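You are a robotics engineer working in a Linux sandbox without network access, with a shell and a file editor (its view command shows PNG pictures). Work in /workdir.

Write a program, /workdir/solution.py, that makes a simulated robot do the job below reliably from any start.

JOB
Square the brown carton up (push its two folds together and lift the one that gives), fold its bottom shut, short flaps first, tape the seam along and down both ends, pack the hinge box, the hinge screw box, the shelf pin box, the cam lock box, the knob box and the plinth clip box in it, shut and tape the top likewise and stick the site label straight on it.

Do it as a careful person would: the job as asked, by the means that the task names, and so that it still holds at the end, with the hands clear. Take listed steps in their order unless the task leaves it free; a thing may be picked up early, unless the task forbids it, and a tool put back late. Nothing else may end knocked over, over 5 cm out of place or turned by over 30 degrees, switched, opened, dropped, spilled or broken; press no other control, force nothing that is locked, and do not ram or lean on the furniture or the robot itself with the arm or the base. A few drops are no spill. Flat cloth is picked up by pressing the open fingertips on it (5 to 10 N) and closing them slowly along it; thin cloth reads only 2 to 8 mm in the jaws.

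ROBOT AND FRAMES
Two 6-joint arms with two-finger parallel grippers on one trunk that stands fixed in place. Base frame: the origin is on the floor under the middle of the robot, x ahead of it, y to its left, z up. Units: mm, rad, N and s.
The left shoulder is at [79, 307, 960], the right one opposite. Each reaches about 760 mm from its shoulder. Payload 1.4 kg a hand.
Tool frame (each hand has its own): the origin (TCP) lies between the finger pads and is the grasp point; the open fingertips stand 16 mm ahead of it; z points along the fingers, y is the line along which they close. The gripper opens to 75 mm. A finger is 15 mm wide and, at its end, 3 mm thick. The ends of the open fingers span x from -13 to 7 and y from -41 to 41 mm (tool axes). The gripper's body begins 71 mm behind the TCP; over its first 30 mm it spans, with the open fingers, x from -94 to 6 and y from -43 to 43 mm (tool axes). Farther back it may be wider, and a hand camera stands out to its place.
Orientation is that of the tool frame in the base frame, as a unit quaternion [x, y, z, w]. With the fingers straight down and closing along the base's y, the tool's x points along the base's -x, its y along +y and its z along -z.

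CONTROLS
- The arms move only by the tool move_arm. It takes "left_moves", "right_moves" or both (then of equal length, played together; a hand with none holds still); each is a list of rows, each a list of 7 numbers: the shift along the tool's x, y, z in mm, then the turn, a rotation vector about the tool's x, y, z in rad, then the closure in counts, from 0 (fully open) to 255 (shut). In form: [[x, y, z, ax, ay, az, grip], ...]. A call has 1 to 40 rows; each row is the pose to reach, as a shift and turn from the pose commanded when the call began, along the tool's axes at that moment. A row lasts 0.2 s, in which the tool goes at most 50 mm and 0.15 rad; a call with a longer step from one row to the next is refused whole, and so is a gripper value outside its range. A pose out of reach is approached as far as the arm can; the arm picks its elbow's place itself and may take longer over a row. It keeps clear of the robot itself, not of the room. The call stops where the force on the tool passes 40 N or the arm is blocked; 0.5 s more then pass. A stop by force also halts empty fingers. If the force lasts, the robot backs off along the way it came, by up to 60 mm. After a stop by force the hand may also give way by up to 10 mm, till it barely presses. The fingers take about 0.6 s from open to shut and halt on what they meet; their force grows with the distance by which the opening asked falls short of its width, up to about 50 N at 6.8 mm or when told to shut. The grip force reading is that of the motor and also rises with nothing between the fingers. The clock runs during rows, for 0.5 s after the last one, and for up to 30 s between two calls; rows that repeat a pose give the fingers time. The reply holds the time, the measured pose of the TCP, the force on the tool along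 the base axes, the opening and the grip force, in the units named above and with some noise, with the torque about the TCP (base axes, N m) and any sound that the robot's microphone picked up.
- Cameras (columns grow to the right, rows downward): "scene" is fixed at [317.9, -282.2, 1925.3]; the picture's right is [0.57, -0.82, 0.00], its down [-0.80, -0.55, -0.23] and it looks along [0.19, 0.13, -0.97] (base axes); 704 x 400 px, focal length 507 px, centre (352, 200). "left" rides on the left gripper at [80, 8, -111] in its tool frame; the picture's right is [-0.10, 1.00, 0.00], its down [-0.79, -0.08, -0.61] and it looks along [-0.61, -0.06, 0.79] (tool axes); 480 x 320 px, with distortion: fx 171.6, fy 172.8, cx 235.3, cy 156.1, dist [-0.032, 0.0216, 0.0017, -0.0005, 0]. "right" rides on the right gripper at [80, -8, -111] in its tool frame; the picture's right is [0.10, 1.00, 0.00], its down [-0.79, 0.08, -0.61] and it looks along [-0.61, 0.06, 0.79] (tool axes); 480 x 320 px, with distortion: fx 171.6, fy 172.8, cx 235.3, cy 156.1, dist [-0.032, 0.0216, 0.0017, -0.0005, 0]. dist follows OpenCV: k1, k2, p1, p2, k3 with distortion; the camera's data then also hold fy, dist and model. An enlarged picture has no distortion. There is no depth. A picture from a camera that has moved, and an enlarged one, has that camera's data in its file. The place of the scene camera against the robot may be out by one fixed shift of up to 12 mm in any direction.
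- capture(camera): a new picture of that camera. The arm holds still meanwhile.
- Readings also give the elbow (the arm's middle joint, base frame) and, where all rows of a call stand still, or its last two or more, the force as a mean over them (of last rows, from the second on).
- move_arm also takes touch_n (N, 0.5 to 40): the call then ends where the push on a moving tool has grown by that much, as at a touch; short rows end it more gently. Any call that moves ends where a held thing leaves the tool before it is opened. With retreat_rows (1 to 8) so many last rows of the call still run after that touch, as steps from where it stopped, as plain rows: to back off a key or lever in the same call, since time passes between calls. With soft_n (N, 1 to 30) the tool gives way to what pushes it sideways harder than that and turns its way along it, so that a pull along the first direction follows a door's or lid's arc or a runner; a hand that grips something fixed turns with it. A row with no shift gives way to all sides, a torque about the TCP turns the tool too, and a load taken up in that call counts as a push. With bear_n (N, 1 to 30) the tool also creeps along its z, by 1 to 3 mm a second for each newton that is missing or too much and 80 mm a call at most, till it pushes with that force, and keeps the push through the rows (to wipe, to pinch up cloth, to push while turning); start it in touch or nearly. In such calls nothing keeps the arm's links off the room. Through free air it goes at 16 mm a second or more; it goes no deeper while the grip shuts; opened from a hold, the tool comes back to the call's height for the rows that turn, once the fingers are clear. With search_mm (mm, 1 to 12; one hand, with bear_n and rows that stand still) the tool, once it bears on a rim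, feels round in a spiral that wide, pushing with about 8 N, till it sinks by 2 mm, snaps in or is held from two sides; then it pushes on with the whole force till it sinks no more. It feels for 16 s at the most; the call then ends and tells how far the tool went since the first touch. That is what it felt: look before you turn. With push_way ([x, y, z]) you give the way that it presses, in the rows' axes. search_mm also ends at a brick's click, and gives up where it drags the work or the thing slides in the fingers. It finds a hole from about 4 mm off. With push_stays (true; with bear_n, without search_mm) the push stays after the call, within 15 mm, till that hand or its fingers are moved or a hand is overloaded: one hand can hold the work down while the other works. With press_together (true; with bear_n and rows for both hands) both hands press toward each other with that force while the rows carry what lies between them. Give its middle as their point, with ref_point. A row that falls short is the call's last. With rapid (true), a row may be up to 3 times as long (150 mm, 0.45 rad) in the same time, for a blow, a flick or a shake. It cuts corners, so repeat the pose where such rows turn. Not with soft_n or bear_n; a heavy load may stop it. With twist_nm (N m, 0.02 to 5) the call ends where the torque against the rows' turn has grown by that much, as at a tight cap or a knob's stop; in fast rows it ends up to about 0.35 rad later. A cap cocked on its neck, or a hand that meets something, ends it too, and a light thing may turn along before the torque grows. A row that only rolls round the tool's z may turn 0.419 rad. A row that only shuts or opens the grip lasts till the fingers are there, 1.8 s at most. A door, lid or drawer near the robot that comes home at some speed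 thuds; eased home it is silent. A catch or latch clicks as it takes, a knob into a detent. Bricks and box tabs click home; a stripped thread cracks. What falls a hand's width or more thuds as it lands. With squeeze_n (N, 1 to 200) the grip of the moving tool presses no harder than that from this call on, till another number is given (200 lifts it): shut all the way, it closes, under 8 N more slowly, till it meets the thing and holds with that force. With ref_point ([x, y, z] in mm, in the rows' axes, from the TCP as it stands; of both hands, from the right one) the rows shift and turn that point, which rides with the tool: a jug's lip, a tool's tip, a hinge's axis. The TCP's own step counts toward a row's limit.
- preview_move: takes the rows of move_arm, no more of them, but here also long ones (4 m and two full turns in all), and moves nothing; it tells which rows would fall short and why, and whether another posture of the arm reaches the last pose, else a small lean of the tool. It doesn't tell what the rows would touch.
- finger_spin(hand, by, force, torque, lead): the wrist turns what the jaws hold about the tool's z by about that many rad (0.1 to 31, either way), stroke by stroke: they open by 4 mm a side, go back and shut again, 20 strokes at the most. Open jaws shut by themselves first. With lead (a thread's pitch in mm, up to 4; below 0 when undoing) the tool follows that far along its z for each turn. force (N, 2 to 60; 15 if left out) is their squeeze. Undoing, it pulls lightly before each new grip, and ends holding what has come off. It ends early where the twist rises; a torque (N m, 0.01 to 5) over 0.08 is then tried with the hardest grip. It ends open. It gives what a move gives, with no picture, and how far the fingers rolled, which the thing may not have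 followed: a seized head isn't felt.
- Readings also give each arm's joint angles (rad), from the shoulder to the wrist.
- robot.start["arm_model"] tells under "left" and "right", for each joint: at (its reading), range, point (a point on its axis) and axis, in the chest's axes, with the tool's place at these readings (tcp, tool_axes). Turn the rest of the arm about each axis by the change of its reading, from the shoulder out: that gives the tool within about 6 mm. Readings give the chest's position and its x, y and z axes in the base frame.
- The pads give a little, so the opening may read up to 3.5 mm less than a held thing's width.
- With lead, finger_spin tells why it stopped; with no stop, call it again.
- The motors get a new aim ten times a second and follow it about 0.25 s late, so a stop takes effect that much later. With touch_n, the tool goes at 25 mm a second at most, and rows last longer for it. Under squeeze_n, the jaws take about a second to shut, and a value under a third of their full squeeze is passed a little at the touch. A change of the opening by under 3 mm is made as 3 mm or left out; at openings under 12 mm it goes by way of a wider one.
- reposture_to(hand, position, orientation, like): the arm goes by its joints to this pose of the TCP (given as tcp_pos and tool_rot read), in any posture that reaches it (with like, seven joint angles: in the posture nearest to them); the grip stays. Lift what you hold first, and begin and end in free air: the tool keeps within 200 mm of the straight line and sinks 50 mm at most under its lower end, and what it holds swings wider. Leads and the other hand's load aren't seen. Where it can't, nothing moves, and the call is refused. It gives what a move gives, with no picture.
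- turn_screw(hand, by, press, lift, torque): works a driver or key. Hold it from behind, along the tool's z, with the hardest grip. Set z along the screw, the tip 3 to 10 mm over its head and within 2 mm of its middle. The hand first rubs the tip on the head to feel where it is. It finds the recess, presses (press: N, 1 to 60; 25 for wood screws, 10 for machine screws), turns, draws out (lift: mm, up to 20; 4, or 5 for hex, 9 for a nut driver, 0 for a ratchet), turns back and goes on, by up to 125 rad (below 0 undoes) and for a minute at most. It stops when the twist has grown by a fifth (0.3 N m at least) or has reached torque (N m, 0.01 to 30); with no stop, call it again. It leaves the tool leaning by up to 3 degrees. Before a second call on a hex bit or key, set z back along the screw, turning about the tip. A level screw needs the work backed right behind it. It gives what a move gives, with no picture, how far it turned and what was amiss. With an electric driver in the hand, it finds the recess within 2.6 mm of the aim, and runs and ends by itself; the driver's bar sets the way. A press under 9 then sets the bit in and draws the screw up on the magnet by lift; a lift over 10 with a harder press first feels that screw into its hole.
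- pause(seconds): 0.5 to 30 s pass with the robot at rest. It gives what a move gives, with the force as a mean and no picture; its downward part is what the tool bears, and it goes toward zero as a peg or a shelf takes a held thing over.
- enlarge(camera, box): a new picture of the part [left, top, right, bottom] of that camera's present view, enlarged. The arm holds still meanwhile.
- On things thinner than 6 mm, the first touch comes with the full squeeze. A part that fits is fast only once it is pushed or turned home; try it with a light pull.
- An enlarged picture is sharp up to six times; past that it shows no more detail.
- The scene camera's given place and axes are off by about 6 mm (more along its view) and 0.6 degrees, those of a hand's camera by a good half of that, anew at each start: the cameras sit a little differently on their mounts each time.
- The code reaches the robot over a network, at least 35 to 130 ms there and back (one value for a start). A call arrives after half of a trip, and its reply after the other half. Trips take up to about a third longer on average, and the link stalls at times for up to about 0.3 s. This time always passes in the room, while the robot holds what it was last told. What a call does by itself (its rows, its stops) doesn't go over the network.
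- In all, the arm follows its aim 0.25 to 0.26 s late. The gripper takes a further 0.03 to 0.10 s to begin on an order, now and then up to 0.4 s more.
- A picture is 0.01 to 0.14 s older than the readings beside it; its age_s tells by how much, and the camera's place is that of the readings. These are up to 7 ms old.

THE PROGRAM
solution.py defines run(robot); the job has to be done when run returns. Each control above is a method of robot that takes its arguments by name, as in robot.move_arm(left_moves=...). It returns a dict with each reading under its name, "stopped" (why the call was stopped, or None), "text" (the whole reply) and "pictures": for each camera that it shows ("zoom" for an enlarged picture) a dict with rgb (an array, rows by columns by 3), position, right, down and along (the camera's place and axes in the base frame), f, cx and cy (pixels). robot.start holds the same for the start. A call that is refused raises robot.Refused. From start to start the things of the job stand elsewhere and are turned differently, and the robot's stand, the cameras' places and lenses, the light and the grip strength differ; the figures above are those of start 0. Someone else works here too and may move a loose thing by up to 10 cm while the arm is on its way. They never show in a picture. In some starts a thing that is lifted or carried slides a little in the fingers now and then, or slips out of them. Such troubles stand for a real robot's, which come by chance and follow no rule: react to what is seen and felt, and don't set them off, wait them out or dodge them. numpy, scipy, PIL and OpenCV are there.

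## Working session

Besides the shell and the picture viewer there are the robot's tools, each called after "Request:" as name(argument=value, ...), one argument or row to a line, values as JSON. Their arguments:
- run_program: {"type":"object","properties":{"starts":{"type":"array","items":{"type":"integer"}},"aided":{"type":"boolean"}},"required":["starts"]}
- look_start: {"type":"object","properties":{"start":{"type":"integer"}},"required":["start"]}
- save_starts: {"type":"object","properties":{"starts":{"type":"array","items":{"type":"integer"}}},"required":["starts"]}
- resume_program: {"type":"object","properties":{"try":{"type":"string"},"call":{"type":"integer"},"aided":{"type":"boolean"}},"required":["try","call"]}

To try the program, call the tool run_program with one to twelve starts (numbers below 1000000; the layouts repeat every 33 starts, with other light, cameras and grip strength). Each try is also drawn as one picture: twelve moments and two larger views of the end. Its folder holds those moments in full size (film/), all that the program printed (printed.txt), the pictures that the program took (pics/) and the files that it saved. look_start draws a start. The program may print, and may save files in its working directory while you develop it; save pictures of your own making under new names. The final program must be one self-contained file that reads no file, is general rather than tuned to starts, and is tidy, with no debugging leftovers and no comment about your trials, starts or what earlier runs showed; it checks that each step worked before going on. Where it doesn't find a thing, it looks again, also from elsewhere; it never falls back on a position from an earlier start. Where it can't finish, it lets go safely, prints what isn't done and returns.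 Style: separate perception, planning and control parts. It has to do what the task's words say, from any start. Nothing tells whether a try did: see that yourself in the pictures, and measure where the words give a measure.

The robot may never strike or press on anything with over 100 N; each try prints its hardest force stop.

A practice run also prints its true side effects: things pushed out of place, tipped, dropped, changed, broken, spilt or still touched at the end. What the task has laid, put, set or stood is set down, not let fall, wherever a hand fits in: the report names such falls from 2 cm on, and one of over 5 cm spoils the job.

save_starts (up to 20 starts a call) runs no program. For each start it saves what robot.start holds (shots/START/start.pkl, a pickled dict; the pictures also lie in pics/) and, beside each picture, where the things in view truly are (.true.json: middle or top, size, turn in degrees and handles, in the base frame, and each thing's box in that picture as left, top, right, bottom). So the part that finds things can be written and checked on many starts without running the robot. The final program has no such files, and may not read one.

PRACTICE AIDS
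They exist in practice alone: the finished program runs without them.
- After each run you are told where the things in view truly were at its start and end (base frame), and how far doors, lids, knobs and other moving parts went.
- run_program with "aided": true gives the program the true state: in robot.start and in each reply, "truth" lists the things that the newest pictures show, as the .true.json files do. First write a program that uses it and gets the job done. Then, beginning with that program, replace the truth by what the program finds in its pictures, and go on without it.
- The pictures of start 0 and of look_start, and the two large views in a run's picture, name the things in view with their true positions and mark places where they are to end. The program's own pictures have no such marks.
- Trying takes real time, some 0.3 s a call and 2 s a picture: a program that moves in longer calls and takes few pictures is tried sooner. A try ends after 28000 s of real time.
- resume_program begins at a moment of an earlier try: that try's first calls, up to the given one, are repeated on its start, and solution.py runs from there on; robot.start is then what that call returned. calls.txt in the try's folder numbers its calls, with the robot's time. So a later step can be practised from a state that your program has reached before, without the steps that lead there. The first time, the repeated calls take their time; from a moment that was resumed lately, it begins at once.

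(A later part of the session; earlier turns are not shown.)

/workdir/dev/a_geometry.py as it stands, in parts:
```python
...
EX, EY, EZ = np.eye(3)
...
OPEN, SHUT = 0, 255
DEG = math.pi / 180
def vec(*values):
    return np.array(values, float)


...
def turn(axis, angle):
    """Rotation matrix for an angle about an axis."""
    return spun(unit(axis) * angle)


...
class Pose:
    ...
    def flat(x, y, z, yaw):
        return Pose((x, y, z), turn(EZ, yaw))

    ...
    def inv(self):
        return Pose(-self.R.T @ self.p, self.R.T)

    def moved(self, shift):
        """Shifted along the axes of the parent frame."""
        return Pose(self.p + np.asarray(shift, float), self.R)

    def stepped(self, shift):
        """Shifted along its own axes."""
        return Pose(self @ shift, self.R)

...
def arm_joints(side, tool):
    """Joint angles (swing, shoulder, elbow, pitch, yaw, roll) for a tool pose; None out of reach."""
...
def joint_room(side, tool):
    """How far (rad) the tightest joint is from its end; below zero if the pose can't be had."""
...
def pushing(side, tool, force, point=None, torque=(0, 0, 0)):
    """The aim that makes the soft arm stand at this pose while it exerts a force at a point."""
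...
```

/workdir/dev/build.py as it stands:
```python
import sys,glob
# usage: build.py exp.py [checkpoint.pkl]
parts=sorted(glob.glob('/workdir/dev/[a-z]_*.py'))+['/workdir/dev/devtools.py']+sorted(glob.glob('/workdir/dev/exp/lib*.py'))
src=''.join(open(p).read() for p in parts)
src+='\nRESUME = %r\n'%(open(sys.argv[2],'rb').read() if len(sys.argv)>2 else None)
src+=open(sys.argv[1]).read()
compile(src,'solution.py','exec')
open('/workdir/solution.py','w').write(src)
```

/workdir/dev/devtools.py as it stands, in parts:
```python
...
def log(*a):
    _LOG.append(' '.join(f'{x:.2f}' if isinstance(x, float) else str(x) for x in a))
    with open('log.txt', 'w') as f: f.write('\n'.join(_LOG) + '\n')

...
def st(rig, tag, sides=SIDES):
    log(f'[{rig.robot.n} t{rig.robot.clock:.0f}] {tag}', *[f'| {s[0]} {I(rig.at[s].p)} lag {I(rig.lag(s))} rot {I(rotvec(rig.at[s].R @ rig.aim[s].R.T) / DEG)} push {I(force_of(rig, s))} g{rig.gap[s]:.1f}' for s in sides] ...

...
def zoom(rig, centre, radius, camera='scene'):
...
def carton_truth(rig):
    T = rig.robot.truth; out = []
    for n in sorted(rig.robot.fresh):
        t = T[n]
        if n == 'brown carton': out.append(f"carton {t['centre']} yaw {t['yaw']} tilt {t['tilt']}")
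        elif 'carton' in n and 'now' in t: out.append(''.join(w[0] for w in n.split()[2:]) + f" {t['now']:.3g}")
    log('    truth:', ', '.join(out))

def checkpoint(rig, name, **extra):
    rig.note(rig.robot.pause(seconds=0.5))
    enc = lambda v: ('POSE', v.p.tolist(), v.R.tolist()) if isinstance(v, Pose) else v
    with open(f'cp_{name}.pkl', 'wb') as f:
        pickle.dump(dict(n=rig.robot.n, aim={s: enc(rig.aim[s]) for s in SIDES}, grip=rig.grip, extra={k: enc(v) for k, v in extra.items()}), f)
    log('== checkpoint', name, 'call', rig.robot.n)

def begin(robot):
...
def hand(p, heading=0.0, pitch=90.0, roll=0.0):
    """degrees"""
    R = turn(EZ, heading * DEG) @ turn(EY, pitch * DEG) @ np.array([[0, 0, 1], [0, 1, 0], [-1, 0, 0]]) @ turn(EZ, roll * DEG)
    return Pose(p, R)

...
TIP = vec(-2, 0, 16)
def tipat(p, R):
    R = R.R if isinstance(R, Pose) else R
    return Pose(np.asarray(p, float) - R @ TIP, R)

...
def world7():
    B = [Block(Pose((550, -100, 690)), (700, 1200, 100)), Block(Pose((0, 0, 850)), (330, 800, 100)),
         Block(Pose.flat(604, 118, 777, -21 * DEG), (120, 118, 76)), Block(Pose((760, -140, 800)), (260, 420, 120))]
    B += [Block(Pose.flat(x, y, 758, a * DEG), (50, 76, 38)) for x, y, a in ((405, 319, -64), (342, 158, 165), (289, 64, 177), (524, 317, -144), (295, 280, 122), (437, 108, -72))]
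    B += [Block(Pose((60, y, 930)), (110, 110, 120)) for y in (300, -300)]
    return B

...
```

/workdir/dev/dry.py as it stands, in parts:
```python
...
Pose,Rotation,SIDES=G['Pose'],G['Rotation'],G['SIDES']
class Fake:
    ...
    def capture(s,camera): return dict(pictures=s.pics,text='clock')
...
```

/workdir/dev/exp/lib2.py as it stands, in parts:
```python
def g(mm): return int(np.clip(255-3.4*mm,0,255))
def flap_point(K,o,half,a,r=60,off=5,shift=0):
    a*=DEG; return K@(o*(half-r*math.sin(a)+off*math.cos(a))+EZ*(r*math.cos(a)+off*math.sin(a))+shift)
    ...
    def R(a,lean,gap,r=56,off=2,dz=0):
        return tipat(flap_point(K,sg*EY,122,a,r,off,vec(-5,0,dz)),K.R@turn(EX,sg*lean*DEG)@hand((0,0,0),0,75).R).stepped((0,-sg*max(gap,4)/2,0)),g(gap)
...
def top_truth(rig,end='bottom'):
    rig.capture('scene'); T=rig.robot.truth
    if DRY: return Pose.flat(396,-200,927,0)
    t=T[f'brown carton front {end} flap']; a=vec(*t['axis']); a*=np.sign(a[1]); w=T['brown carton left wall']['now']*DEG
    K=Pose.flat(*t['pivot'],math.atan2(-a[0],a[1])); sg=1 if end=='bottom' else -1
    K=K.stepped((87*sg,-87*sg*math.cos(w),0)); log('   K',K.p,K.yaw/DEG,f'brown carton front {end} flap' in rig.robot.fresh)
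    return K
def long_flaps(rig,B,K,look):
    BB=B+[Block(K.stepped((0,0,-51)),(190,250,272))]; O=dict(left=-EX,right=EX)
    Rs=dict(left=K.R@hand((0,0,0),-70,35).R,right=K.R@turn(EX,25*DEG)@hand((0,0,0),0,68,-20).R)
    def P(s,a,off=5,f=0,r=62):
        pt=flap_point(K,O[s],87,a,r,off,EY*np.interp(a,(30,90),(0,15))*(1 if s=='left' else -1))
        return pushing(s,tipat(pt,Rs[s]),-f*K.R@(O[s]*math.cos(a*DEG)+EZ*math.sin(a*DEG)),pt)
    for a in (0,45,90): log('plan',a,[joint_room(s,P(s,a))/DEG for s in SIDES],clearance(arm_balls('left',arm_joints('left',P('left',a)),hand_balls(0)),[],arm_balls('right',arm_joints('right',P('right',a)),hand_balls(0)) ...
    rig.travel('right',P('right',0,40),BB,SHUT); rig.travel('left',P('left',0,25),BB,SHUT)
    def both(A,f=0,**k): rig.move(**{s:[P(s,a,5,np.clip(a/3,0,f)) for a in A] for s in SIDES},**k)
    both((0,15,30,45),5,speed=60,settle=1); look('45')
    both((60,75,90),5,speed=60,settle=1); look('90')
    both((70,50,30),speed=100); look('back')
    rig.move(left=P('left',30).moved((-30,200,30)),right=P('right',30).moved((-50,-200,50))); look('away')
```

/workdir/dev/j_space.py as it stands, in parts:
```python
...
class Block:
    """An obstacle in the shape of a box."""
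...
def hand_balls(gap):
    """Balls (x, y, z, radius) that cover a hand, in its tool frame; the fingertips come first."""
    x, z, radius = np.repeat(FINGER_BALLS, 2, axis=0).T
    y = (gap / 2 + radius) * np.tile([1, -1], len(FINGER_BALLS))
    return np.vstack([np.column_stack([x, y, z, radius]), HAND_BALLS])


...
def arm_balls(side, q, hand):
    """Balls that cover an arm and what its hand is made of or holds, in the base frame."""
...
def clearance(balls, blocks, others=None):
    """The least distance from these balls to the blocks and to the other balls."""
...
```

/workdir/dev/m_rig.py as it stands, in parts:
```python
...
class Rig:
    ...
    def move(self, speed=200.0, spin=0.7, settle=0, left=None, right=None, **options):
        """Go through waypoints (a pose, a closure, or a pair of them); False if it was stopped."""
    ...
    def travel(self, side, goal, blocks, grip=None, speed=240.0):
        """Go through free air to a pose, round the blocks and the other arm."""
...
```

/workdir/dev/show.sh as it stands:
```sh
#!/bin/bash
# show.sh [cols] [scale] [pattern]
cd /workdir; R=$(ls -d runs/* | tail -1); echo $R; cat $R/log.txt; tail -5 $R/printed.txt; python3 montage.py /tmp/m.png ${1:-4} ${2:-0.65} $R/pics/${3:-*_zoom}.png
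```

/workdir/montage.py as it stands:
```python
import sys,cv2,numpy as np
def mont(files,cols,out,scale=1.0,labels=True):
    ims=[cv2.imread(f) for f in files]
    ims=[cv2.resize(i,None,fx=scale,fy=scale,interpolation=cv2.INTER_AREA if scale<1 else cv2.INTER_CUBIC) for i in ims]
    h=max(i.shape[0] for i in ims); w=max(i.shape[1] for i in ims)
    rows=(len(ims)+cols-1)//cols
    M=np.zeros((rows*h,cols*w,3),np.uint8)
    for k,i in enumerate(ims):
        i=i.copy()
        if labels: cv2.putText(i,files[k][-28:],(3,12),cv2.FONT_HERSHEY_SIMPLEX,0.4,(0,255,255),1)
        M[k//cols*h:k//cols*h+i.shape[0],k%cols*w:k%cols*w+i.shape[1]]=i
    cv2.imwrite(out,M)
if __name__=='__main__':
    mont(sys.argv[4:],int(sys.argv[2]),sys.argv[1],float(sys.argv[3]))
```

View /tmp/m.png

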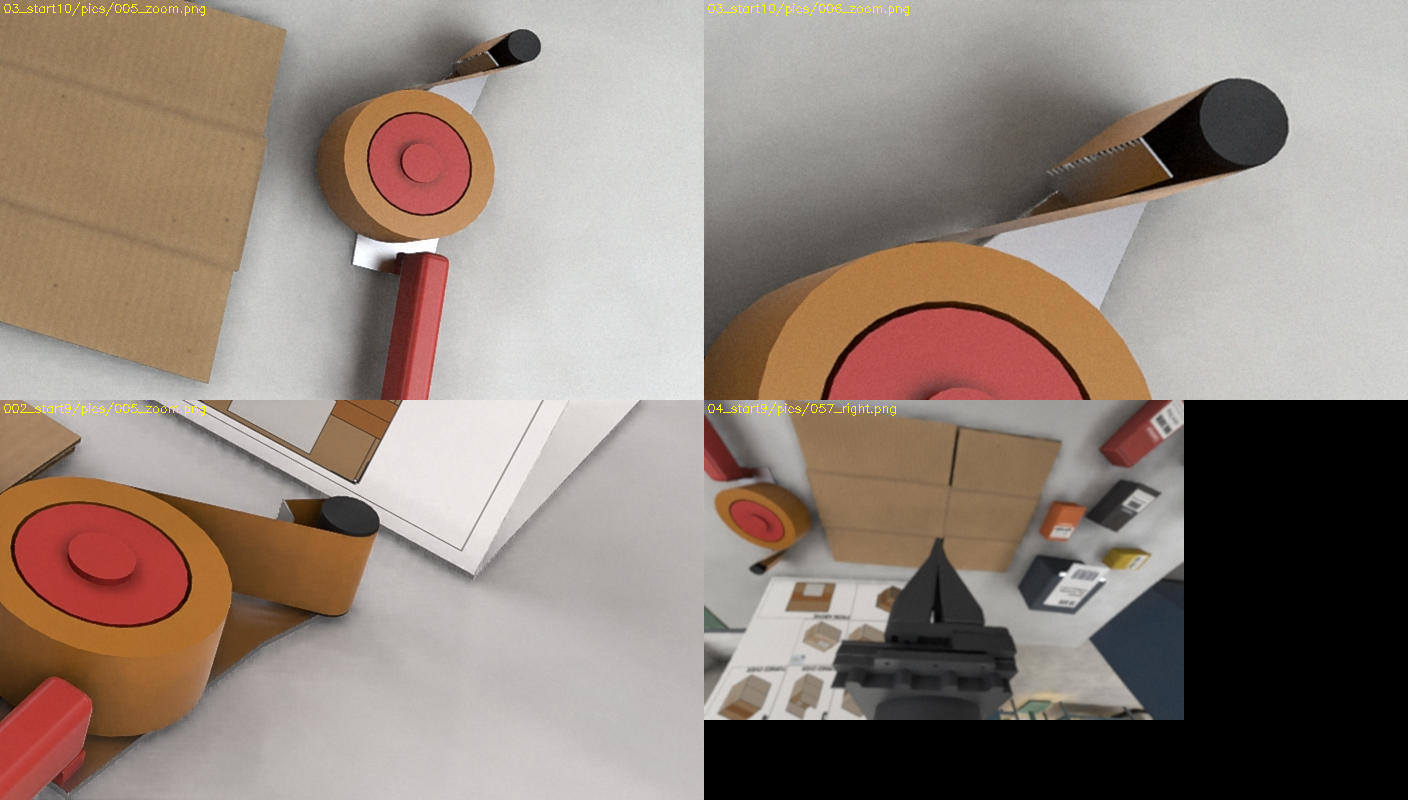

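```bash
cd /workdir/dev
python3 - <<'E'
s=open('exp/lib2.py').read()
s=s[:s.index('def long_flaps')]+'''def long_flaps(rig,B,K,look):
    BB=B+[Block(K.stepped((0,0,-51)),(190,250,272))]; O=dict(left=EX,right=-EX)
    Rs=dict(left=K.R@hand((0,0,0),-55,32).R,right=K.R@hand((0,0,0),20,62).R); ramp=dict(left=48,right=20)
    def P(s,a,f=0,off=4,y=30,fx=0):
        b=max(a,ramp[s])*DEG; n=O[s]*math.cos(b)+EZ*math.sin(b)
        pt=flap_point(K,O[s],87,a,85,0,EY*y+n*(off+(6 if s=='left' else 2))+20*(O[s]*math.sin(b)-EZ*math.cos(b)))
        return pushing(s,tipat(pt,Rs[s]),K.R@(-f*n+EX*fx),pt)
    for a,b,y in ((0,0,30),(30,30,30),(35,60,15),(35,90,-20),(90,90,-20)): log('plan',a,joint_room('left',P('left',a))/DEG,joint_room('right',P('right',b))/DEG,clearance(arm_balls('left',arm_joints('left',P('left',a)),hand_balls(0)),[],arm_balls('right',arm_joints('right',P('right',b,y=y)),hand_balls(0))))
    rig.travel('right',P('right',0,0,25),BB,SHUT); rig.travel('left',P('left',0,0,30),BB,SHUT)
    rig.move(**{s:[P(s,a,f) for a,f in ((0,0),(8,4),(18,6),(32,6))] for s in SIDES},speed=60,settle=1); look('32')
    rig.move(left=[P('left',35,6),P('left',35,5)],right=[P('right',48,7),P('right',62,7,y=15)],speed=60,settle=1); look('60')
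    rig.move(left=[P('left',35,4),P('left',35,4),P('left',35,4)],right=[P('right',76,7,y=0),P('right',90,7,y=-20),P('right',90,18,y=-20)],speed=60,settle=1); look('90')
    rig.move(left=[P('left',a,f,y=y) for a,f,y in ((48,7,35),(62,7,40),(76,7,50),(90,7,60),(90,10,60))],speed=60,settle=1); look('both')
    def H(x,y,gap,roll,f):
        p=tipat(K@(x,y,9+gap/2*abs(math.sin(roll*DEG))),K.R@turn(EY,roll*DEG)@hand((0,0,0),-75,35).R); return pushing('left',p,-EZ*f,p@TIP),g(gap)
    rig.move(left=[H(22,65,0,10,9),H(12,70,25,10,9),H(0,75,50,10,9),H(0,80,50,0,12),H(0,85,50,0,22)],speed=40,settle=1); look('take')
    rig.move(right=[P('right',90,0,20,-20),P('right',90,0,90,-160)]); look('away')
'''
open('exp/lib2.py','w').write(s)
E
cat > exp/f5.py <<'E'
def run(robot):
    rig,X=begin(robot); K=X['K']
    B=world7()+[Block(Pose((440,-525,769)),(330,125,58))]
    def look(tag,z=True):
        st(rig,tag); zoom(rig,(400,-200,900),200); carton_truth(rig)
    long_flaps(rig,B,K,look)
    checkpoint(rig,'long',K=top_truth(rig))
E
python3 build.py exp/f5.py ../runs/039_start7/cp_short.pkl && python3 dry.py
```

```text
plan 0 30.269676989951833 33.35544479624951 83.29934265644056
plan 30 45.36961551189999 37.20709380199745 17.12910731521312
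plan 35 47.68424786967563 42.65366862582013 5.6932580499978656
plan 35 47.68424786967563 49.97271875797172 21.34509244510045
plan 90 64.1276062166362 49.97271875797172 -1.9433620722176208
dry ok 22 s
```

```bash
cd /workdir/dev; python3 - <<'E'
s=open('exp/lib2.py').read()
s=s.replace("hand((0,0,0),20,62).R); ramp=dict(left=48,right=20)","hand((0,0,0),25,45).R); ramp=dict(left=48,right=0)")
s=s.replace("((0,0,30),(30,30,30),(35,60,15),(35,90,-20),(90,90,-20))","((0,0,30),(30,30,20),(35,60,-10),(35,90,-35),(90,90,-35))")
s=s.replace("[P(s,a,f) for a,f in","[P(s,a,f,y=30-a/3*(s=='right')) for a,f in").replace("P('right',48,7),P('right',62,7,y=15)","P('right',48,7,y=5),P('right',62,7,y=-10)").replace("P('right',76,7,y=0)","P('right',76,7,y=-25)").replace("y=-20","y=-35").replace("20,-20)","20,-35)")
open('exp/lib2.py','w').write(s)
E
python3 build.py exp/f5.py ../runs/039_start7/cp_short.pkl && python3 dry.py
```

```text
plan 0 30.269676989951833 43.97178703510735 107.8071208206157
plan 30 45.36961551189999 46.60500227464228 49.48929011173121
plan 35 47.68424786967563 45.72927017543736 41.40386893571663
plan 35 47.68424786967563 41.51904005593317 61.725095327566606
plan 90 64.1276062166362 41.51904005593317 29.994425766663
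dry ok 22 s
```

Request:
resume_program(
  try="039_start7",
  call=75,
  aided=true,
)

```text
start 7: the program ran to its end; ended at 138 s after 17 calls; force stops 0; side effects: site carton is still touched; site carton left bottom is still touched; picture: runs/040_start7/film.png
truly, at the start (base frame, mm): brown carton middle [411.0, -120.0, 742.0], turned -90.0 degrees; hinge box middle [405.0, 319.0, 758.0], turned -64.0 degrees; brown carton inside top [366.0, -120.0, 828.0], turned -90.0 degrees; hinge screw box middle [342.0, 158.0, 756.0], turned 165.0 degrees; shelf pin box middle [289.0, 64.0, 754.0], turned 177.0 degrees; cam lock box middle [524.0, 317.0, 757.0], turned -144.0 degrees; knob box middle [295.0, 280.0, 759.0], turned 122.0 degrees; plinth clip box middle [437.0, 108.0, 757.0], turned -72.0 degrees; site label middle [580.0, 127.0, 815.0], turned -111.0 degrees; brown carton left bottom flap middle [321.0, -84.0, 749.0], turned to 0.0 degrees (shut 90.0, open 0.0); brown carton front bottom flap middle [317.0, -119.0, 742.0], turned to 0.0 degrees (shut 90.0, open 0.0); brown carton left wall middle [411.0, -85.0, 749.0], turned to 2.0 degrees (shut 90.0, open 0.0); brown carton back bottom flap middle [316.0, -289.0, 752.0], turned to 0.0 degrees (shut 90.0, open 0.0); brown carton left top flap middle [501.0, -86.0, 749.0], turned to 0.0 degrees (shut 90.0, open 0.0); brown carton front top flap middle [505.0, -121.0, 742.0], turned to 0.0 degrees (shut 90.0, open 0.0); brown carton back wall middle [410.0, -290.0, 752.0], turned to 178.0 degrees (shut 90.0, open 0.0)
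truly, at the end (base frame, mm): brown carton middle [318.0, -85.0, 876.0], turned -59.0 degrees; hinge box middle [405.0, 319.0, 758.0], turned -64.0 degrees; brown carton inside top [392.0, -40.0, 921.0], turned -59.0 degrees; hinge screw box middle [342.0, 158.0, 756.0], turned 165.0 degrees; shelf pin box middle [280.0, 77.0, 754.0], turned 174.0 degrees; cam lock box middle [524.0, 317.0, 757.0], turned -144.0 degrees; knob box middle [295.0, 280.0, 759.0], turned 122.0 degrees; plinth clip box middle [431.0, 124.0, 757.0], turned -91.0 degrees; site label middle [580.0, 127.0, 815.0], turned -111.0 degrees; brown carton left top flap middle [331.0, 61.0, 787.0], turned to 1.5 degrees (shut 90.0, open 0.0); brown carton left bottom flap middle [339.0, 46.0, 884.0], turned to 155.5 degrees (shut 90.0, open 0.0); brown carton front top flap middle [318.0, -84.0, 783.0], turned to 1.0 degrees (shut 90.0, open 0.0); brown carton left wall middle [330.0, 62.0, 876.0], turned to 87.8 degrees (shut 90.0, open 0.0); brown carton back top flap middle [469.0, 0.0, 783.0], turned to 1.0 degrees (shut 90.0, open 0.0); brown carton back wall middle [469.0, 0.0, 876.0], turned to 92.2 degrees (shut 90.0, open 0.0); brown carton front bottom flap middle [317.0, -85.0, 970.0], turned to -0.8 degrees (shut 90.0, open 0.0)
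truly, parts that move: brown carton left bottom flap turns from 90 (shut) to 0 (open) degrees: 0 at the start, -0.5 to 157.2 on the way, 155.5 at the end; brown carton front bottom flap turns from 90 (shut) to 0 (open) degrees: 0 at the start, -0.9 to 10 on the way, -0.8 at the end; brown carton left wall turns from 90 (shut) to 0 (open) degrees: 2 at the start, 2 to 93.2 on the way, 87.8 at the end; brown carton back bottom flap turns from 90 (shut) to 0 (open) degrees: 0 at the start, -2 to 48.1 on the way, 32.1 at the end; brown carton left top flap turns from 90 (shut) to 0 (open) degrees: 0 at the start, 0 to 1.5 on the way, 1.5 at the end; brown carton front top flap turns from 90 (shut) to 0 (open) degrees: 0 at the start, -2.2 to 1 on the way, 1 at the end; brown carton back wall turns from 90 (shut) to 0 (open) degrees: 178 at the start, 86.8 to 178 on the way, 92.2 at the end; brown carton right bottom flap turns from 90 (shut) to 0 (open) degrees: -0 at the start, -2 to 172 on the way, 93.2 at the end
```

```bash
cd /workdir/dev; ./show.sh 3 0.6
```

```text
runs/040_start7
plan 0 30.27 43.97 107.81
plan 30 45.37 46.61 49.49
plan 35 47.68 45.73 41.40
plan 35 47.68 41.52 61.73
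plan 90 64.13 41.52 29.99
[78 t120] 32 | l 455,-144,986 lag 33,-8,37 rot -5,-7,2 push -4,1,-2 g0.0 | r 330,-186,984 lag -22,-2,-13 rot -1,5,1 push 5,1,-2 g0.0
    truth: carton [338.0, -196.0, 876.0] yaw -80.0 tilt 90, bbf 46.4, bw 92.3, fbf 10, ftf 0, lbf 88.5, lw 87.7, rbf 93.8, rw 87.7
[81 t122] 60 | l 459,-137,986 lag 34,1,31 rot -3,-7,4 push -4,0,-2 g0.0 | r 340,-215,949 lag -18,-1,-6 rot 0,3,1 push 5,1,-4 g0.0
    truth: carton [350.0, -201.0, 876.0] yaw -73.0 tilt 90, bbf 48, bw 92.3, fbf 8.7, ftf 0, lbf 88.5, lw 87.7, rbf 93.8, rw 87.7
[83 t125] 90 | l 464,-133,987 lag 32,5,25 rot -2,-6,4 push -5,0,-1 g0.0 | r 350,-229,929 lag 57,20,55 rot 6,-16,2 push 5,1,-22 g0.0
    truth: carton [363.0, -208.0, 876.0] yaw -68.0 tilt 90, bbf 48.1, bw 92.3, fbf 8.6, ftf -2.2, lbf 88.5, lw 87.7, rbf 93.7, rw 87.7
[85 t128] both | l 394,-99,900 lag 15,-27,40 rot -7,-6,-1 push 0,1,-5 g0.0 | r 294,-246,874 lag 1,3,1 rot 0,0,0 push 0,-1,0 g0.0
    truth: carton [381.0, -197.0, 879.0] yaw -63.0 tilt 90, bbf 32.1, bw 92.3, fbf -0.8, ftf 0.1, lbf 129, ltf 0.2, lw 87.7
[87 t134] take | l 323,-5,821 lag 10,-12,12 rot -3,-3,0 push -1,0,-3 g49.9 | r 294,-246,874 lag 1,3,1 rot 0,0,0 push 0,-1,0 g0.0
    truth: carton [318.0, -85.0, 876.0] yaw -59.0 tilt 90, btf 1, bw 92.2, fbf -0.8, ftf 1, lbf 156, ltf 1.5, lw 87.8, rbf 93.2
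[89 t136] away | l 323,-5,821 lag 10,-12,12 rot -3,-3,0 push -1,0,-3 g49.9 | r 386,-356,1029 lag -2,-1,0 rot 0,0,0 push 1,0,-1 g0.0
    truth: carton [318.0, -85.0, 876.0] yaw -59.0 tilt 90, btf 1, bw 92.2, fbf -0.8, ftf 1, lbf 156, ltf 1.5, lw 87.8, rbf 93.2
   K [394.  -42.4 927. ] 31.46 True
== checkpoint long call 92
```

View /tmp/m.png

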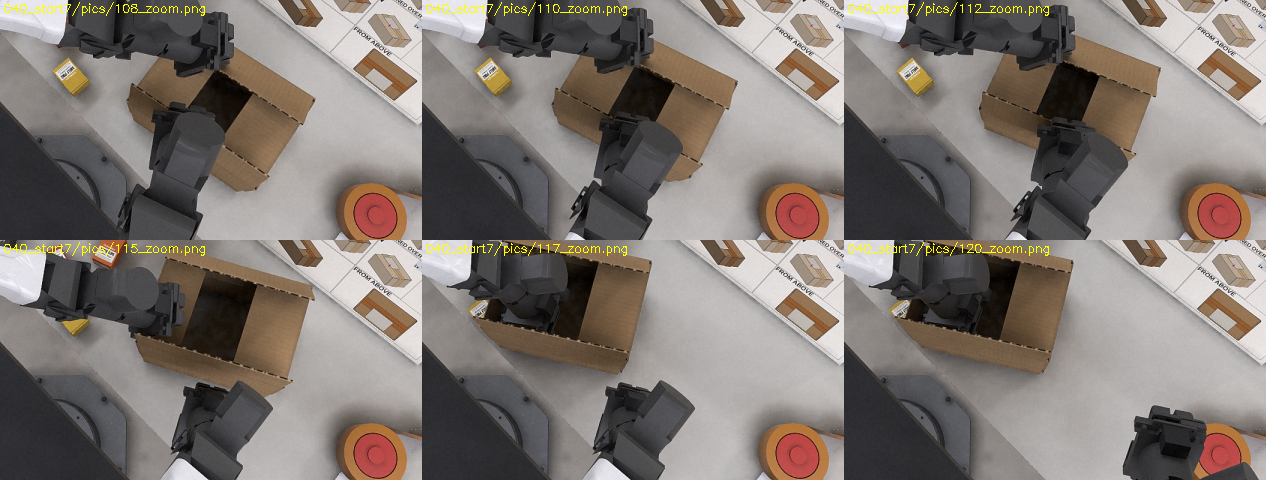

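```bash
cd /workdir/dev
python3 - <<'E'
s=open('exp/lib2.py').read()
s=s[:s.index('def long_flaps')]+'''def crease_long(rig,B,K,o,look,tilt=12):
    BB=B+[Block(K.stepped((0,0,-51)),(190,250,272))]
    def P(a,f=0,out=0):
        p=K@Pose((87*o,0,0),turn(EY,-o*a*DEG))@hand((0,97+out,68),-90,tilt); return pushing('left',p,-EZ*f)
    log('plan',[joint_room('left',P(a,f,out))/DEG for a,f,out in ((0,0,60),(0,10,0),(78,10,0),(36,0,60))])
    rig.travel('left',P(0,0,60),BB,g(40)); rig.move(left=P(0),speed=100)
    rig.move(left=SHUT,settle=4,squeeze_n=35); look('pinch')
    rig.move(left=[P(0,8)]+[P(a,10) for a in range(10,81,10)],speed=80,settle=2); look('80')
    rig.move(left=[P(a,f) for a,f in ((70,8),(60,5),(50,2),(40,0))],speed=80)
    rig.move(left=[g(30),g(30),P(38,0,60)],speed=100); look('out')
def press_long(rig,B,K,look):
    BB=B+[Block(K.stepped((0,0,-56)),(190,250,262))]
    def H(z,f=0):
        p=(K@hand((0,0,0),-55,3)).moved(K.R@vec(16,55,z+2)).stepped((-7,0,-16)); return pushing('left',p,-EZ*f,p@(7,0,-10))
    rig.travel('left',H(95),BB,OPEN)
    rig.move(left=[H(70),H(55,8),H(30,12)],speed=80); look('half')
    rig.move(left=[H(0,12),H(0,20)],speed=80,settle=1); look('pressed')
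'''
open('exp/lib2.py','w').write(s)
E
cat > exp/f5.py <<'E'
def run(robot):
    rig,X=begin(robot); K=X['K']
    B=world7()+[Block(Pose((440,-525,769)),(330,125,58))]
    def look(tag,z=True):
        st(rig,tag,['left']); zoom(rig,(400,-170,900),190); carton_truth(rig)
    rig.move(right=hand((330,-480,1000),-30,80))
    crease_long(rig,B,K,1,look); K=top_truth(rig)
    crease_long(rig,B,K,-1,look); K=top_truth(rig)
    checkpoint(rig,'long',K=K)
    press_long(rig,B,K,look)
    checkpoint(rig,'pressed',K=top_truth(rig))
E
python3 build.py exp/f5.py ../runs/039_start7/cp_short.pkl && python3 dry.py
```

```text
plan [np.float64(27.564794886803977), np.float64(36.11609169239963), np.float64(30.56224401006016), np.float64(39.366797224120575)]
plan [np.float64(36.83477282052959), np.float64(46.028022800964244), np.float64(20.038058898714215), np.float64(22.25492165696378)]
dry ok 35 s
```

Request:
resume_program(
  try="039_start7",
  call=75,
  aided=true,
)

```text
start 7: the program ran to its end; ended at 156 s after 30 calls; force stops 0; side effects: site carton front bottom is still touched; site carton back bottom is still touched; picture: runs/041_start7/film.png
truly, at the start (base frame, mm): brown carton middle [411.0, -120.0, 742.0], turned -90.0 degrees; hinge box middle [405.0, 319.0, 758.0], turned -64.0 degrees; brown carton inside top [366.0, -120.0, 828.0], turned -90.0 degrees; hinge screw box middle [342.0, 158.0, 756.0], turned 165.0 degrees; shelf pin box middle [289.0, 64.0, 754.0], turned 177.0 degrees; cam lock box middle [524.0, 317.0, 757.0], turned -144.0 degrees; knob box middle [295.0, 280.0, 759.0], turned 122.0 degrees; plinth clip box middle [437.0, 108.0, 757.0], turned -72.0 degrees; site label middle [580.0, 127.0, 815.0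], turned -111.0 degrees; brown carton left bottom flap middle [321.0, -84.0, 749.0], turned to 0.0 degrees (shut 90.0, open 0.0); brown carton front bottom flap middle [317.0, -119.0, 742.0], turned to 0.0 degrees (shut 90.0, open 0.0); brown carton left wall middle [411.0, -85.0, 749.0], turned to 2.0 degrees (shut 90.0, open 0.0); brown carton back bottom flap middle [316.0, -289.0, 752.0], turned to 0.0 degrees (shut 90.0, open 0.0); brown carton left top flap middle [501.0, -86.0, 749.0], turned to 0.0 degrees (shut 90.0, open 0.0); brown carton front top flap middle [505.0, -121.0, 742.0], turned to 0.0 degrees (shut 90.0, open 0.0); brown carton back wall middle [410.0, -290.0, 752.0], turned to 178.0 degrees (shut 90.0, open 0.0)
truly, at the end (base frame, mm): brown carton middle [330.0, -191.0, 876.0], turned -87.0 degrees; hinge box middle [405.0, 319.0, 758.0], turned -64.0 degrees; brown carton inside top [417.0, -186.0, 921.0], turned -87.0 degrees; hinge screw box middle [342.0, 158.0, 756.0], turned 165.0 degrees; shelf pin box middle [289.0, 64.0, 754.0], turned 177.0 degrees; cam lock box middle [524.0, 317.0, 757.0], turned -144.0 degrees; knob box middle [295.0, 280.0, 759.0], turned 122.0 degrees; plinth clip box middle [437.0, 108.0, 757.0], turned -72.0 degrees; site label middle [580.0, 127.0, 815.0], turned -111.0 degrees; brown carton left bottom flap middle [412.0, -108.0, 923.0], turned to 89.7 degrees (shut 90.0, open 0.0); brown carton front bottom flap middle [372.0, -188.0, 937.0], turned to 76.4 degrees (shut 90.0, open 0.0); brown carton left wall middle [410.0, -65.0, 876.0], turned to 89.1 degrees (shut 90.0, open 0.0); brown carton back bottom flap middle [461.0, -186.0, 927.0], turned to 89.5 degrees (shut 90.0, open 0.0); brown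 carton back wall middle [504.0, -183.0, 876.0], turned to 90.9 degrees (shut 90.0, open 0.0); brown carton right bottom flap middle [422.0, -265.0, 920.0], turned to 93.6 degrees (shut 90.0, open 0.0); brown carton left top flap middle [411.0, -65.0, 786.0], turned to 0.2 degrees (shut 90.0, open 0.0)
truly, parts that move: brown carton left bottom flap turns from 90 (shut) to 0 (open) degrees: 0 at the start, 0 to 89.8 on the way, 89.7 at the end; brown carton front bottom flap turns from 90 (shut) to 0 (open) degrees: 0 at the start, -0.9 to 80.1 on the way, 76.4 at the end; brown carton left wall turns from 90 (shut) to 0 (open) degrees: 2 at the start, 2 to 91.2 on the way, 89.1 at the end; brown carton back bottom flap turns from 90 (shut) to 0 (open) degrees: 0 at the start, -1.4 to 89.5 on the way, 89.5 at the end; brown carton left top flap turns from 90 (shut) to 0 (open) degrees: 0 at the start, 0 to 0.2 on the way, 0.2 at the end; brown carton front top flap turns from 90 (shut) to 0 (open) degrees: 0 at the start, 0 to 0 on the way, 0 at the end; brown carton back wall turns from 90 (shut) to 0 (open) degrees: 178 at the start, 88.8 to 178 on the way, 90.9 at the end; brown carton right bottom flap turns from 90 (shut) to 0 (open) degrees: 93.9 at the start, 93.6 to 93.9 on the way, 93.6 at the end
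```

```bash
cd /workdir/dev; ./show.sh 4 0.5
```

```text
runs/041_start7
plan [np.float64(27.564794886803977), np.float64(36.11609169239963), np.float64(30.56224401006016), np.float64(39.366797224120575)]
[79 t121] pinch | l 488,-84,997 lag 0,0,2 rot 0,0,0 push 0,0,0 g2.7
    truth: carton [322.0, -197.0, 877.0] yaw -84.0 tilt 90, bbf -0.7, bw 91.1, fbf -0.9, lbf 88.5, lw 88.9, rbf 93.8, rw 88.9
[82 t125] 80 | l 418,-92,933 lag 20,-24,98 rot -12,-16,-1 push -1,2,-9 g2.7
    truth: carton [318.0, -197.0, 877.0] yaw -85.0 tilt 90, bbf 79, bw 89.7, fbf -0.9, lbf 89.2, ltf 0.2, lw 90.3, rbf 93.8
[85 t130] out | l 443,-30,981 lag 2,-2,1 rot 0,0,0 push -2,2,1 g30.0
    truth: carton [319.0, -194.0, 876.0] yaw -84.0 tilt 90, bbf 39.4, bw 91.3, fbf -0.9, lbf 88.5, ltf 0.2, lw 88.7, rw 88.7
   K [ 405.8 -187.2  927. ] 5.77 True
plan [np.float64(37.579261841601976), np.float64(44.30094708735963), np.float64(24.77396801901094), np.float64(27.747394439536567)]
[90 t136] pinch | l 310,-100,996 lag 0,0,1 rot 0,0,0 push 0,0,0 g2.7
    truth: carton [317.0, -194.0, 877.0] yaw -83.0 tilt 90, bbf 39.4, fbf 0.8, lbf 88.5, ltf 0.2, lw 87.8, rbf 93.8, rw 87.8
[92 t141] 80 | l 376,-90,935 lag 9,-4,44 rot -5,-8,-1 push 0,-1,-9 g2.7
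    truth: carton [317.0, -196.0, 876.0] yaw -83.0 tilt 90, bbf 39.4, bw 91.4, fbf 80.1, lbf 89.8, ltf 0.2, lw 88.6, rbf 93.8
[95 t144] out | l 345,-37,980 lag 0,-1,-1 rot 0,0,0 push 0,1,0 g29.6
    truth: carton [318.0, -197.0, 876.0] yaw -83.0 tilt 90, bbf 39.4, bw 91.5, fbf 40.8, lbf 88.5, ltf 0.2, lw 88.5, rw 88.5
   K [ 404.6 -187.9  927. ] 7.48 True
== checkpoint long call 98
[100 t152] half | l 407,-117,987 lag 35,-37,142 rot -20,-17,1 push 4,-6,-14 g74.1
    truth: carton [329.0, -197.0, 876.0] yaw -83.0 tilt 90, bbf 44, bw 90.8, fbf 41.7, lbf 88.5, ltf 0.2, lw 89.2, rbf 93.7
[102 t154] pressed | l 400,-116,928 lag 64,-81,175 rot -33,-19,3 push 3,-3,-19 g75.3
    truth: carton [331.0, -191.0, 876.0] yaw -87.0 tilt 90, bbf 89.4, bw 90.9, fbf 76.2, lbf 89.7, ltf 0.2, lw 89.1, rbf 93.6
   K [ 416.9 -187.2  927. ] 3.43 True
== checkpoint pressed call 105
```

View /tmp/m.png

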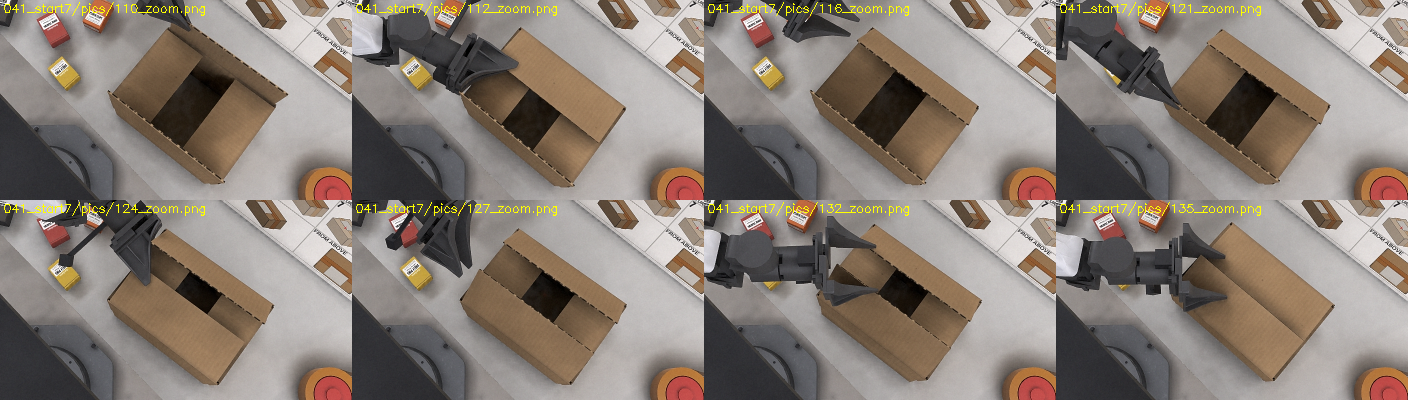

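```bash
cd /workdir/dev
python3 - <<'E'
s=open('exp/lib2.py').read()
s=s[:s.index('def press_long')]+'''def pressing(K,z,f=0,x=0,y=70,h=-75,pitch=15,gap=45):
    p=(K@hand((0,0,0),h,pitch)).moved(K.R@vec(x,y,z+2)).stepped((-7,0,-16)); return pushing('left',p,-EZ*f,p@(7,0,-10 if pitch<8 else 16)),g(gap)
def press_long(rig,B,K,look):
    BB=B+[Block(K.stepped((0,0,-56)),(190,250,262))]
    H=lambda z,f=0: pressing(K,z,f,12,55,-65,3,75)
    rig.travel('left',H(95)[0],BB,OPEN)
    rig.move(left=[H(70),H(55,6),H(35,10),pressing(K,20,11,5,60,-72,6,60),pressing(K,0,13),pressing(K,0,19)],speed=80,settle=1); look('pressed')
'''
open('exp/lib2.py','w').write(s)
E
cat > exp/g1.py <<'E'
def run(robot):
    rig,X=begin(robot); K=X['K']
    B=world7()+[Block(K.stepped((0,0,-56)),(190,250,262))]
    def look(tag,p,r=200):
        st(rig,tag,['right']); zoom(rig,p,r); log('   ',[n for n in rig.robot.fresh if 'carton' not in n])
    rig.travel('left',hand((380,150,1000),-30,45),B)
    G=Pose.flat(453,-515,769,1*DEG)
    H=G@hand((-50,-16,0),0,90)
    H=G@hand((-62,-16,0),0,75)
    rig.travel('right',H.moved((0,0,80)),B,g(55)); rig.move(right=H,speed=120,settle=1); rig.capture('right')
    rig.move(right=SHUT,settle=4,squeeze_n=200); look('shut',G.p)
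    rig.move(right=H.moved((0,0,50)),speed=60,settle=4); look('lift',G.p); log(rig.force['right'],rig.moment['right']*1000); rig.capture('right')
    G2=Pose.flat(390,-520,769,60*DEG); H2=G2@G.inv()@H
    rig.move(right=[H2.moved((0,0,50)),H2.moved((0,0,2))],speed=80,settle=2); st(rig,'laid',['right'])
    rig.move(right=[g(55)]*3+[H2.moved((0,0,100))]); look('free',G2.p)
    H=G2@hand((-45,-16,0),180,100)
    rig.travel('right',H.moved((0,0,80)),B); rig.move(right=H,speed=120,settle=1); rig.capture('right')
    rig.move(right=SHUT,settle=4); look('shut',G2.p); rig.capture('right')
    held=H.inv()@G2
    rig.move(right=H.moved((0,0,70)),speed=60,settle=4); look('lift',G2.p); log(rig.force['right'],rig.moment['right']*1000); rig.capture('right')
    P=hand((450,-470,1080),0,10)
    rig.move(right=[H.moved((0,0,170)),P],settle=4); look('hang',P.p-EZ*80); log(rig.force['right'],rig.moment['right']*1000); rig.capture('right')
    checkpoint(rig,'hang',held=held,K=K)
E
python3 build.py exp/g1.py ../runs/041_start7/cp_long.pkl && python3 dry.py
```

```text
dry ok 33 s
```

Request:
resume_program(
  try="041_start7",
  call=98,
  aided=true,
)

```text
start 7: the program ran to its end; ended at 182 s after 27 calls; force stops 0; side effects: site tape gun is still touched; picture: runs/042_start7/film.png
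truly, at the start (base frame, mm): brown carton middle [411.0, -120.0, 742.0], turned -90.0 degrees; hinge box middle [405.0, 319.0, 758.0], turned -64.0 degrees; brown carton inside top [366.0, -120.0, 828.0], turned -90.0 degrees; hinge screw box middle [342.0, 158.0, 756.0], turned 165.0 degrees; shelf pin box middle [289.0, 64.0, 754.0], turned 177.0 degrees; cam lock box middle [524.0, 317.0, 757.0], turned -144.0 degrees; knob box middle [295.0, 280.0, 759.0], turned 122.0 degrees; plinth clip box middle [437.0, 108.0, 757.0], turned -72.0 degrees; site label middle [580.0, 127.0, 815.0], turned -111.0 degrees; brown carton left bottom flap middle [321.0, -84.0, 749.0], turned to 0.0 degrees (shut 90.0, open 0.0); brown carton front bottom flap middle [317.0, -119.0, 742.0], turned to 0.0 degrees (shut 90.0, open 0.0); brown carton left wall middle [411.0, -85.0, 749.0], turned to 2.0 degrees (shut 90.0, open 0.0); brown carton back bottom flap middle [316.0, -289.0, 752.0], turned to 0.0 degrees (shut 90.0, open 0.0); brown carton left top flap middle [501.0, -86.0, 749.0], turned to 0.0 degrees (shut 90.0, open 0.0); brown carton front top flap middle [505.0, -121.0, 742.0], turned to 0.0 degrees (shut 90.0, open 0.0); brown carton back wall middle [410.0, -290.0, 752.0], turned to 178.0 degrees (shut 90.0, open 0.0)
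truly, at the end (base frame, mm): brown carton middle [318.0, -197.0, 876.0], turned -83.0 degrees; brown carton inside top [404.0, -185.0, 921.0], turned -83.0 degrees; hinge screw box middle [342.0, 158.0, 756.0], turned 165.0 degrees; shelf pin box middle [289.0, 64.0, 754.0], turned 177.0 degrees; cam lock box middle [524.0, 317.0, 757.0], turned -144.0 degrees; knob box middle [295.0, 280.0, 759.0], turned 122.0 degrees; plinth clip box middle [437.0, 108.0, 757.0], turned -72.0 degrees; site label middle [580.0, 127.0, 815.0], turned -111.0 degrees; red tape gun middle [443.0, -480.0, 1007.0], turned 130.0 degrees; brown carton right wall middle [421.0, -308.0, 876.0], turned to 88.5 degrees (shut 90.0, open 0.0); brown carton right bottom flap middle [416.0, -265.0, 920.0], turned to 93.7 degrees (shut 90.0, open 0.0); brown carton left wall middle [389.0, -67.0, 876.0], turned to 88.5 degrees (shut 90.0, open 0.0); brown carton left bottom flap middle [394.0, -110.0, 924.0], turned to 88.5 degrees (shut 90.0, open 0.0); brown carton back bottom flap middle [464.0, -182.0, 961.0], turned to 39.4 degrees (shut 90.0, open 0.0); brown carton front bottom flap middle [346.0, -193.0, 960.0], turned to 40.8 degrees (shut 90.0, open 0.0); brown carton left top flap middle [389.0, -67.0, 787.0], turned to 0.2 degrees (shut 90.0, open 0.0)
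truly, parts that move: brown carton left bottom flap turns from 90 (shut) to 0 (open) degrees: 0 at the start, 0 to 89.8 on the way, 88.5 at the end; brown carton front bottom flap turns from 90 (shut) to 0 (open) degrees: 0 at the start, -0.9 to 80.1 on the way, 40.8 at the end; brown carton left wall turns from 90 (shut) to 0 (open) degrees: 2 at the start, 2 to 91.2 on the way, 88.5 at the end; brown carton back bottom flap turns from 90 (shut) to 0 (open) degrees: 0 at the start, -1.4 to 79 on the way, 39.4 at the end; brown carton left top flap turns from 90 (shut) to 0 (open) degrees: 0 at the start, 0 to 0.2 on the way, 0.2 at the end; brown carton front top flap turns from 90 (shut) to 0 (open) degrees: 0 at the start, 0 to 0 on the way, 0 at the end; brown carton back wall turns from 90 (shut) to 0 (open) degrees: 178 at the start, 88.8 to 178 on the way, 91.5 at the end; brown carton right bottom flap turns from 90 (shut) to 0 (open) degrees: 93.9 at the start, 93.7 to 93.9 on the way, 93.7 at the end
```

```bash
cd /workdir/dev; ./show.sh 4 0.5; cd ..; python3 montage.py /tmp/n.png 3 0.9 $(ls -d runs/* | tail -1)/pics/*_right.png
```

```text
runs/042_start7
[103 t153] shut | r 392,-535,772 lag 0,-3,3 rot -1,0,0 push 0,0,-1 g21.8
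    ['hinge screw box', 'shelf pin box', 'cam lock box', 'knob box', 'plinth clip box', 'site label', 'red tape gun', 'label feeder']
[106 t156] lift | r 378,-528,805 lag -13,4,-14 rot 1,3,0 push 1,0,6 g21.8
    ['hinge screw box', 'shelf pin box', 'cam lock box', 'knob box', 'plinth clip box', 'site label', 'red tape gun', 'label feeder']
[ 0.5 -0.  -5.4] [-90. 320.  20.]
[109 t159] laid | r 370,-586,772 lag -3,-4,1 rot -1,1,0 push 1,1,0 g21.8
[110 t161] free | r 371,-581,867 lag -2,1,-2 rot 0,1,0 push 0,0,1 g55.0
    ['hinge screw box', 'shelf pin box', 'cam lock box', 'knob box', 'plinth clip box', 'site label', 'red tape gun', 'label feeder']
[116 t172] shut | r 381,-568,770 lag 0,-1,0 rot 0,0,0 push 0,0,0 g21.8
    ['hinge screw box', 'shelf pin box', 'cam lock box', 'knob box', 'plinth clip box', 'site label', 'red tape gun', 'label feeder']
[119 t175] lift | r 377,-571,824 lag -4,-4,-15 rot -1,2,0 push 0,1,5 g21.8
    ['hinge screw box', 'shelf pin box', 'cam lock box', 'knob box', 'plinth clip box', 'site label', 'red tape gun', 'label feeder']
[-0.1  0.  -5.6] [-250.  -50.  -10.]
[122 t181] hang | r 442,-465,1048 lag -8,5,-32 rot 4,6,-1 push 0,0,4 g21.8
    ['hinge screw box', 'shelf pin box', 'cam lock box', 'knob box', 'plinth clip box', 'site label', 'red tape gun']
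[ 1.2 -0.6 -3. ] [ 80. -40. -30.]
== checkpoint hang call 125
```

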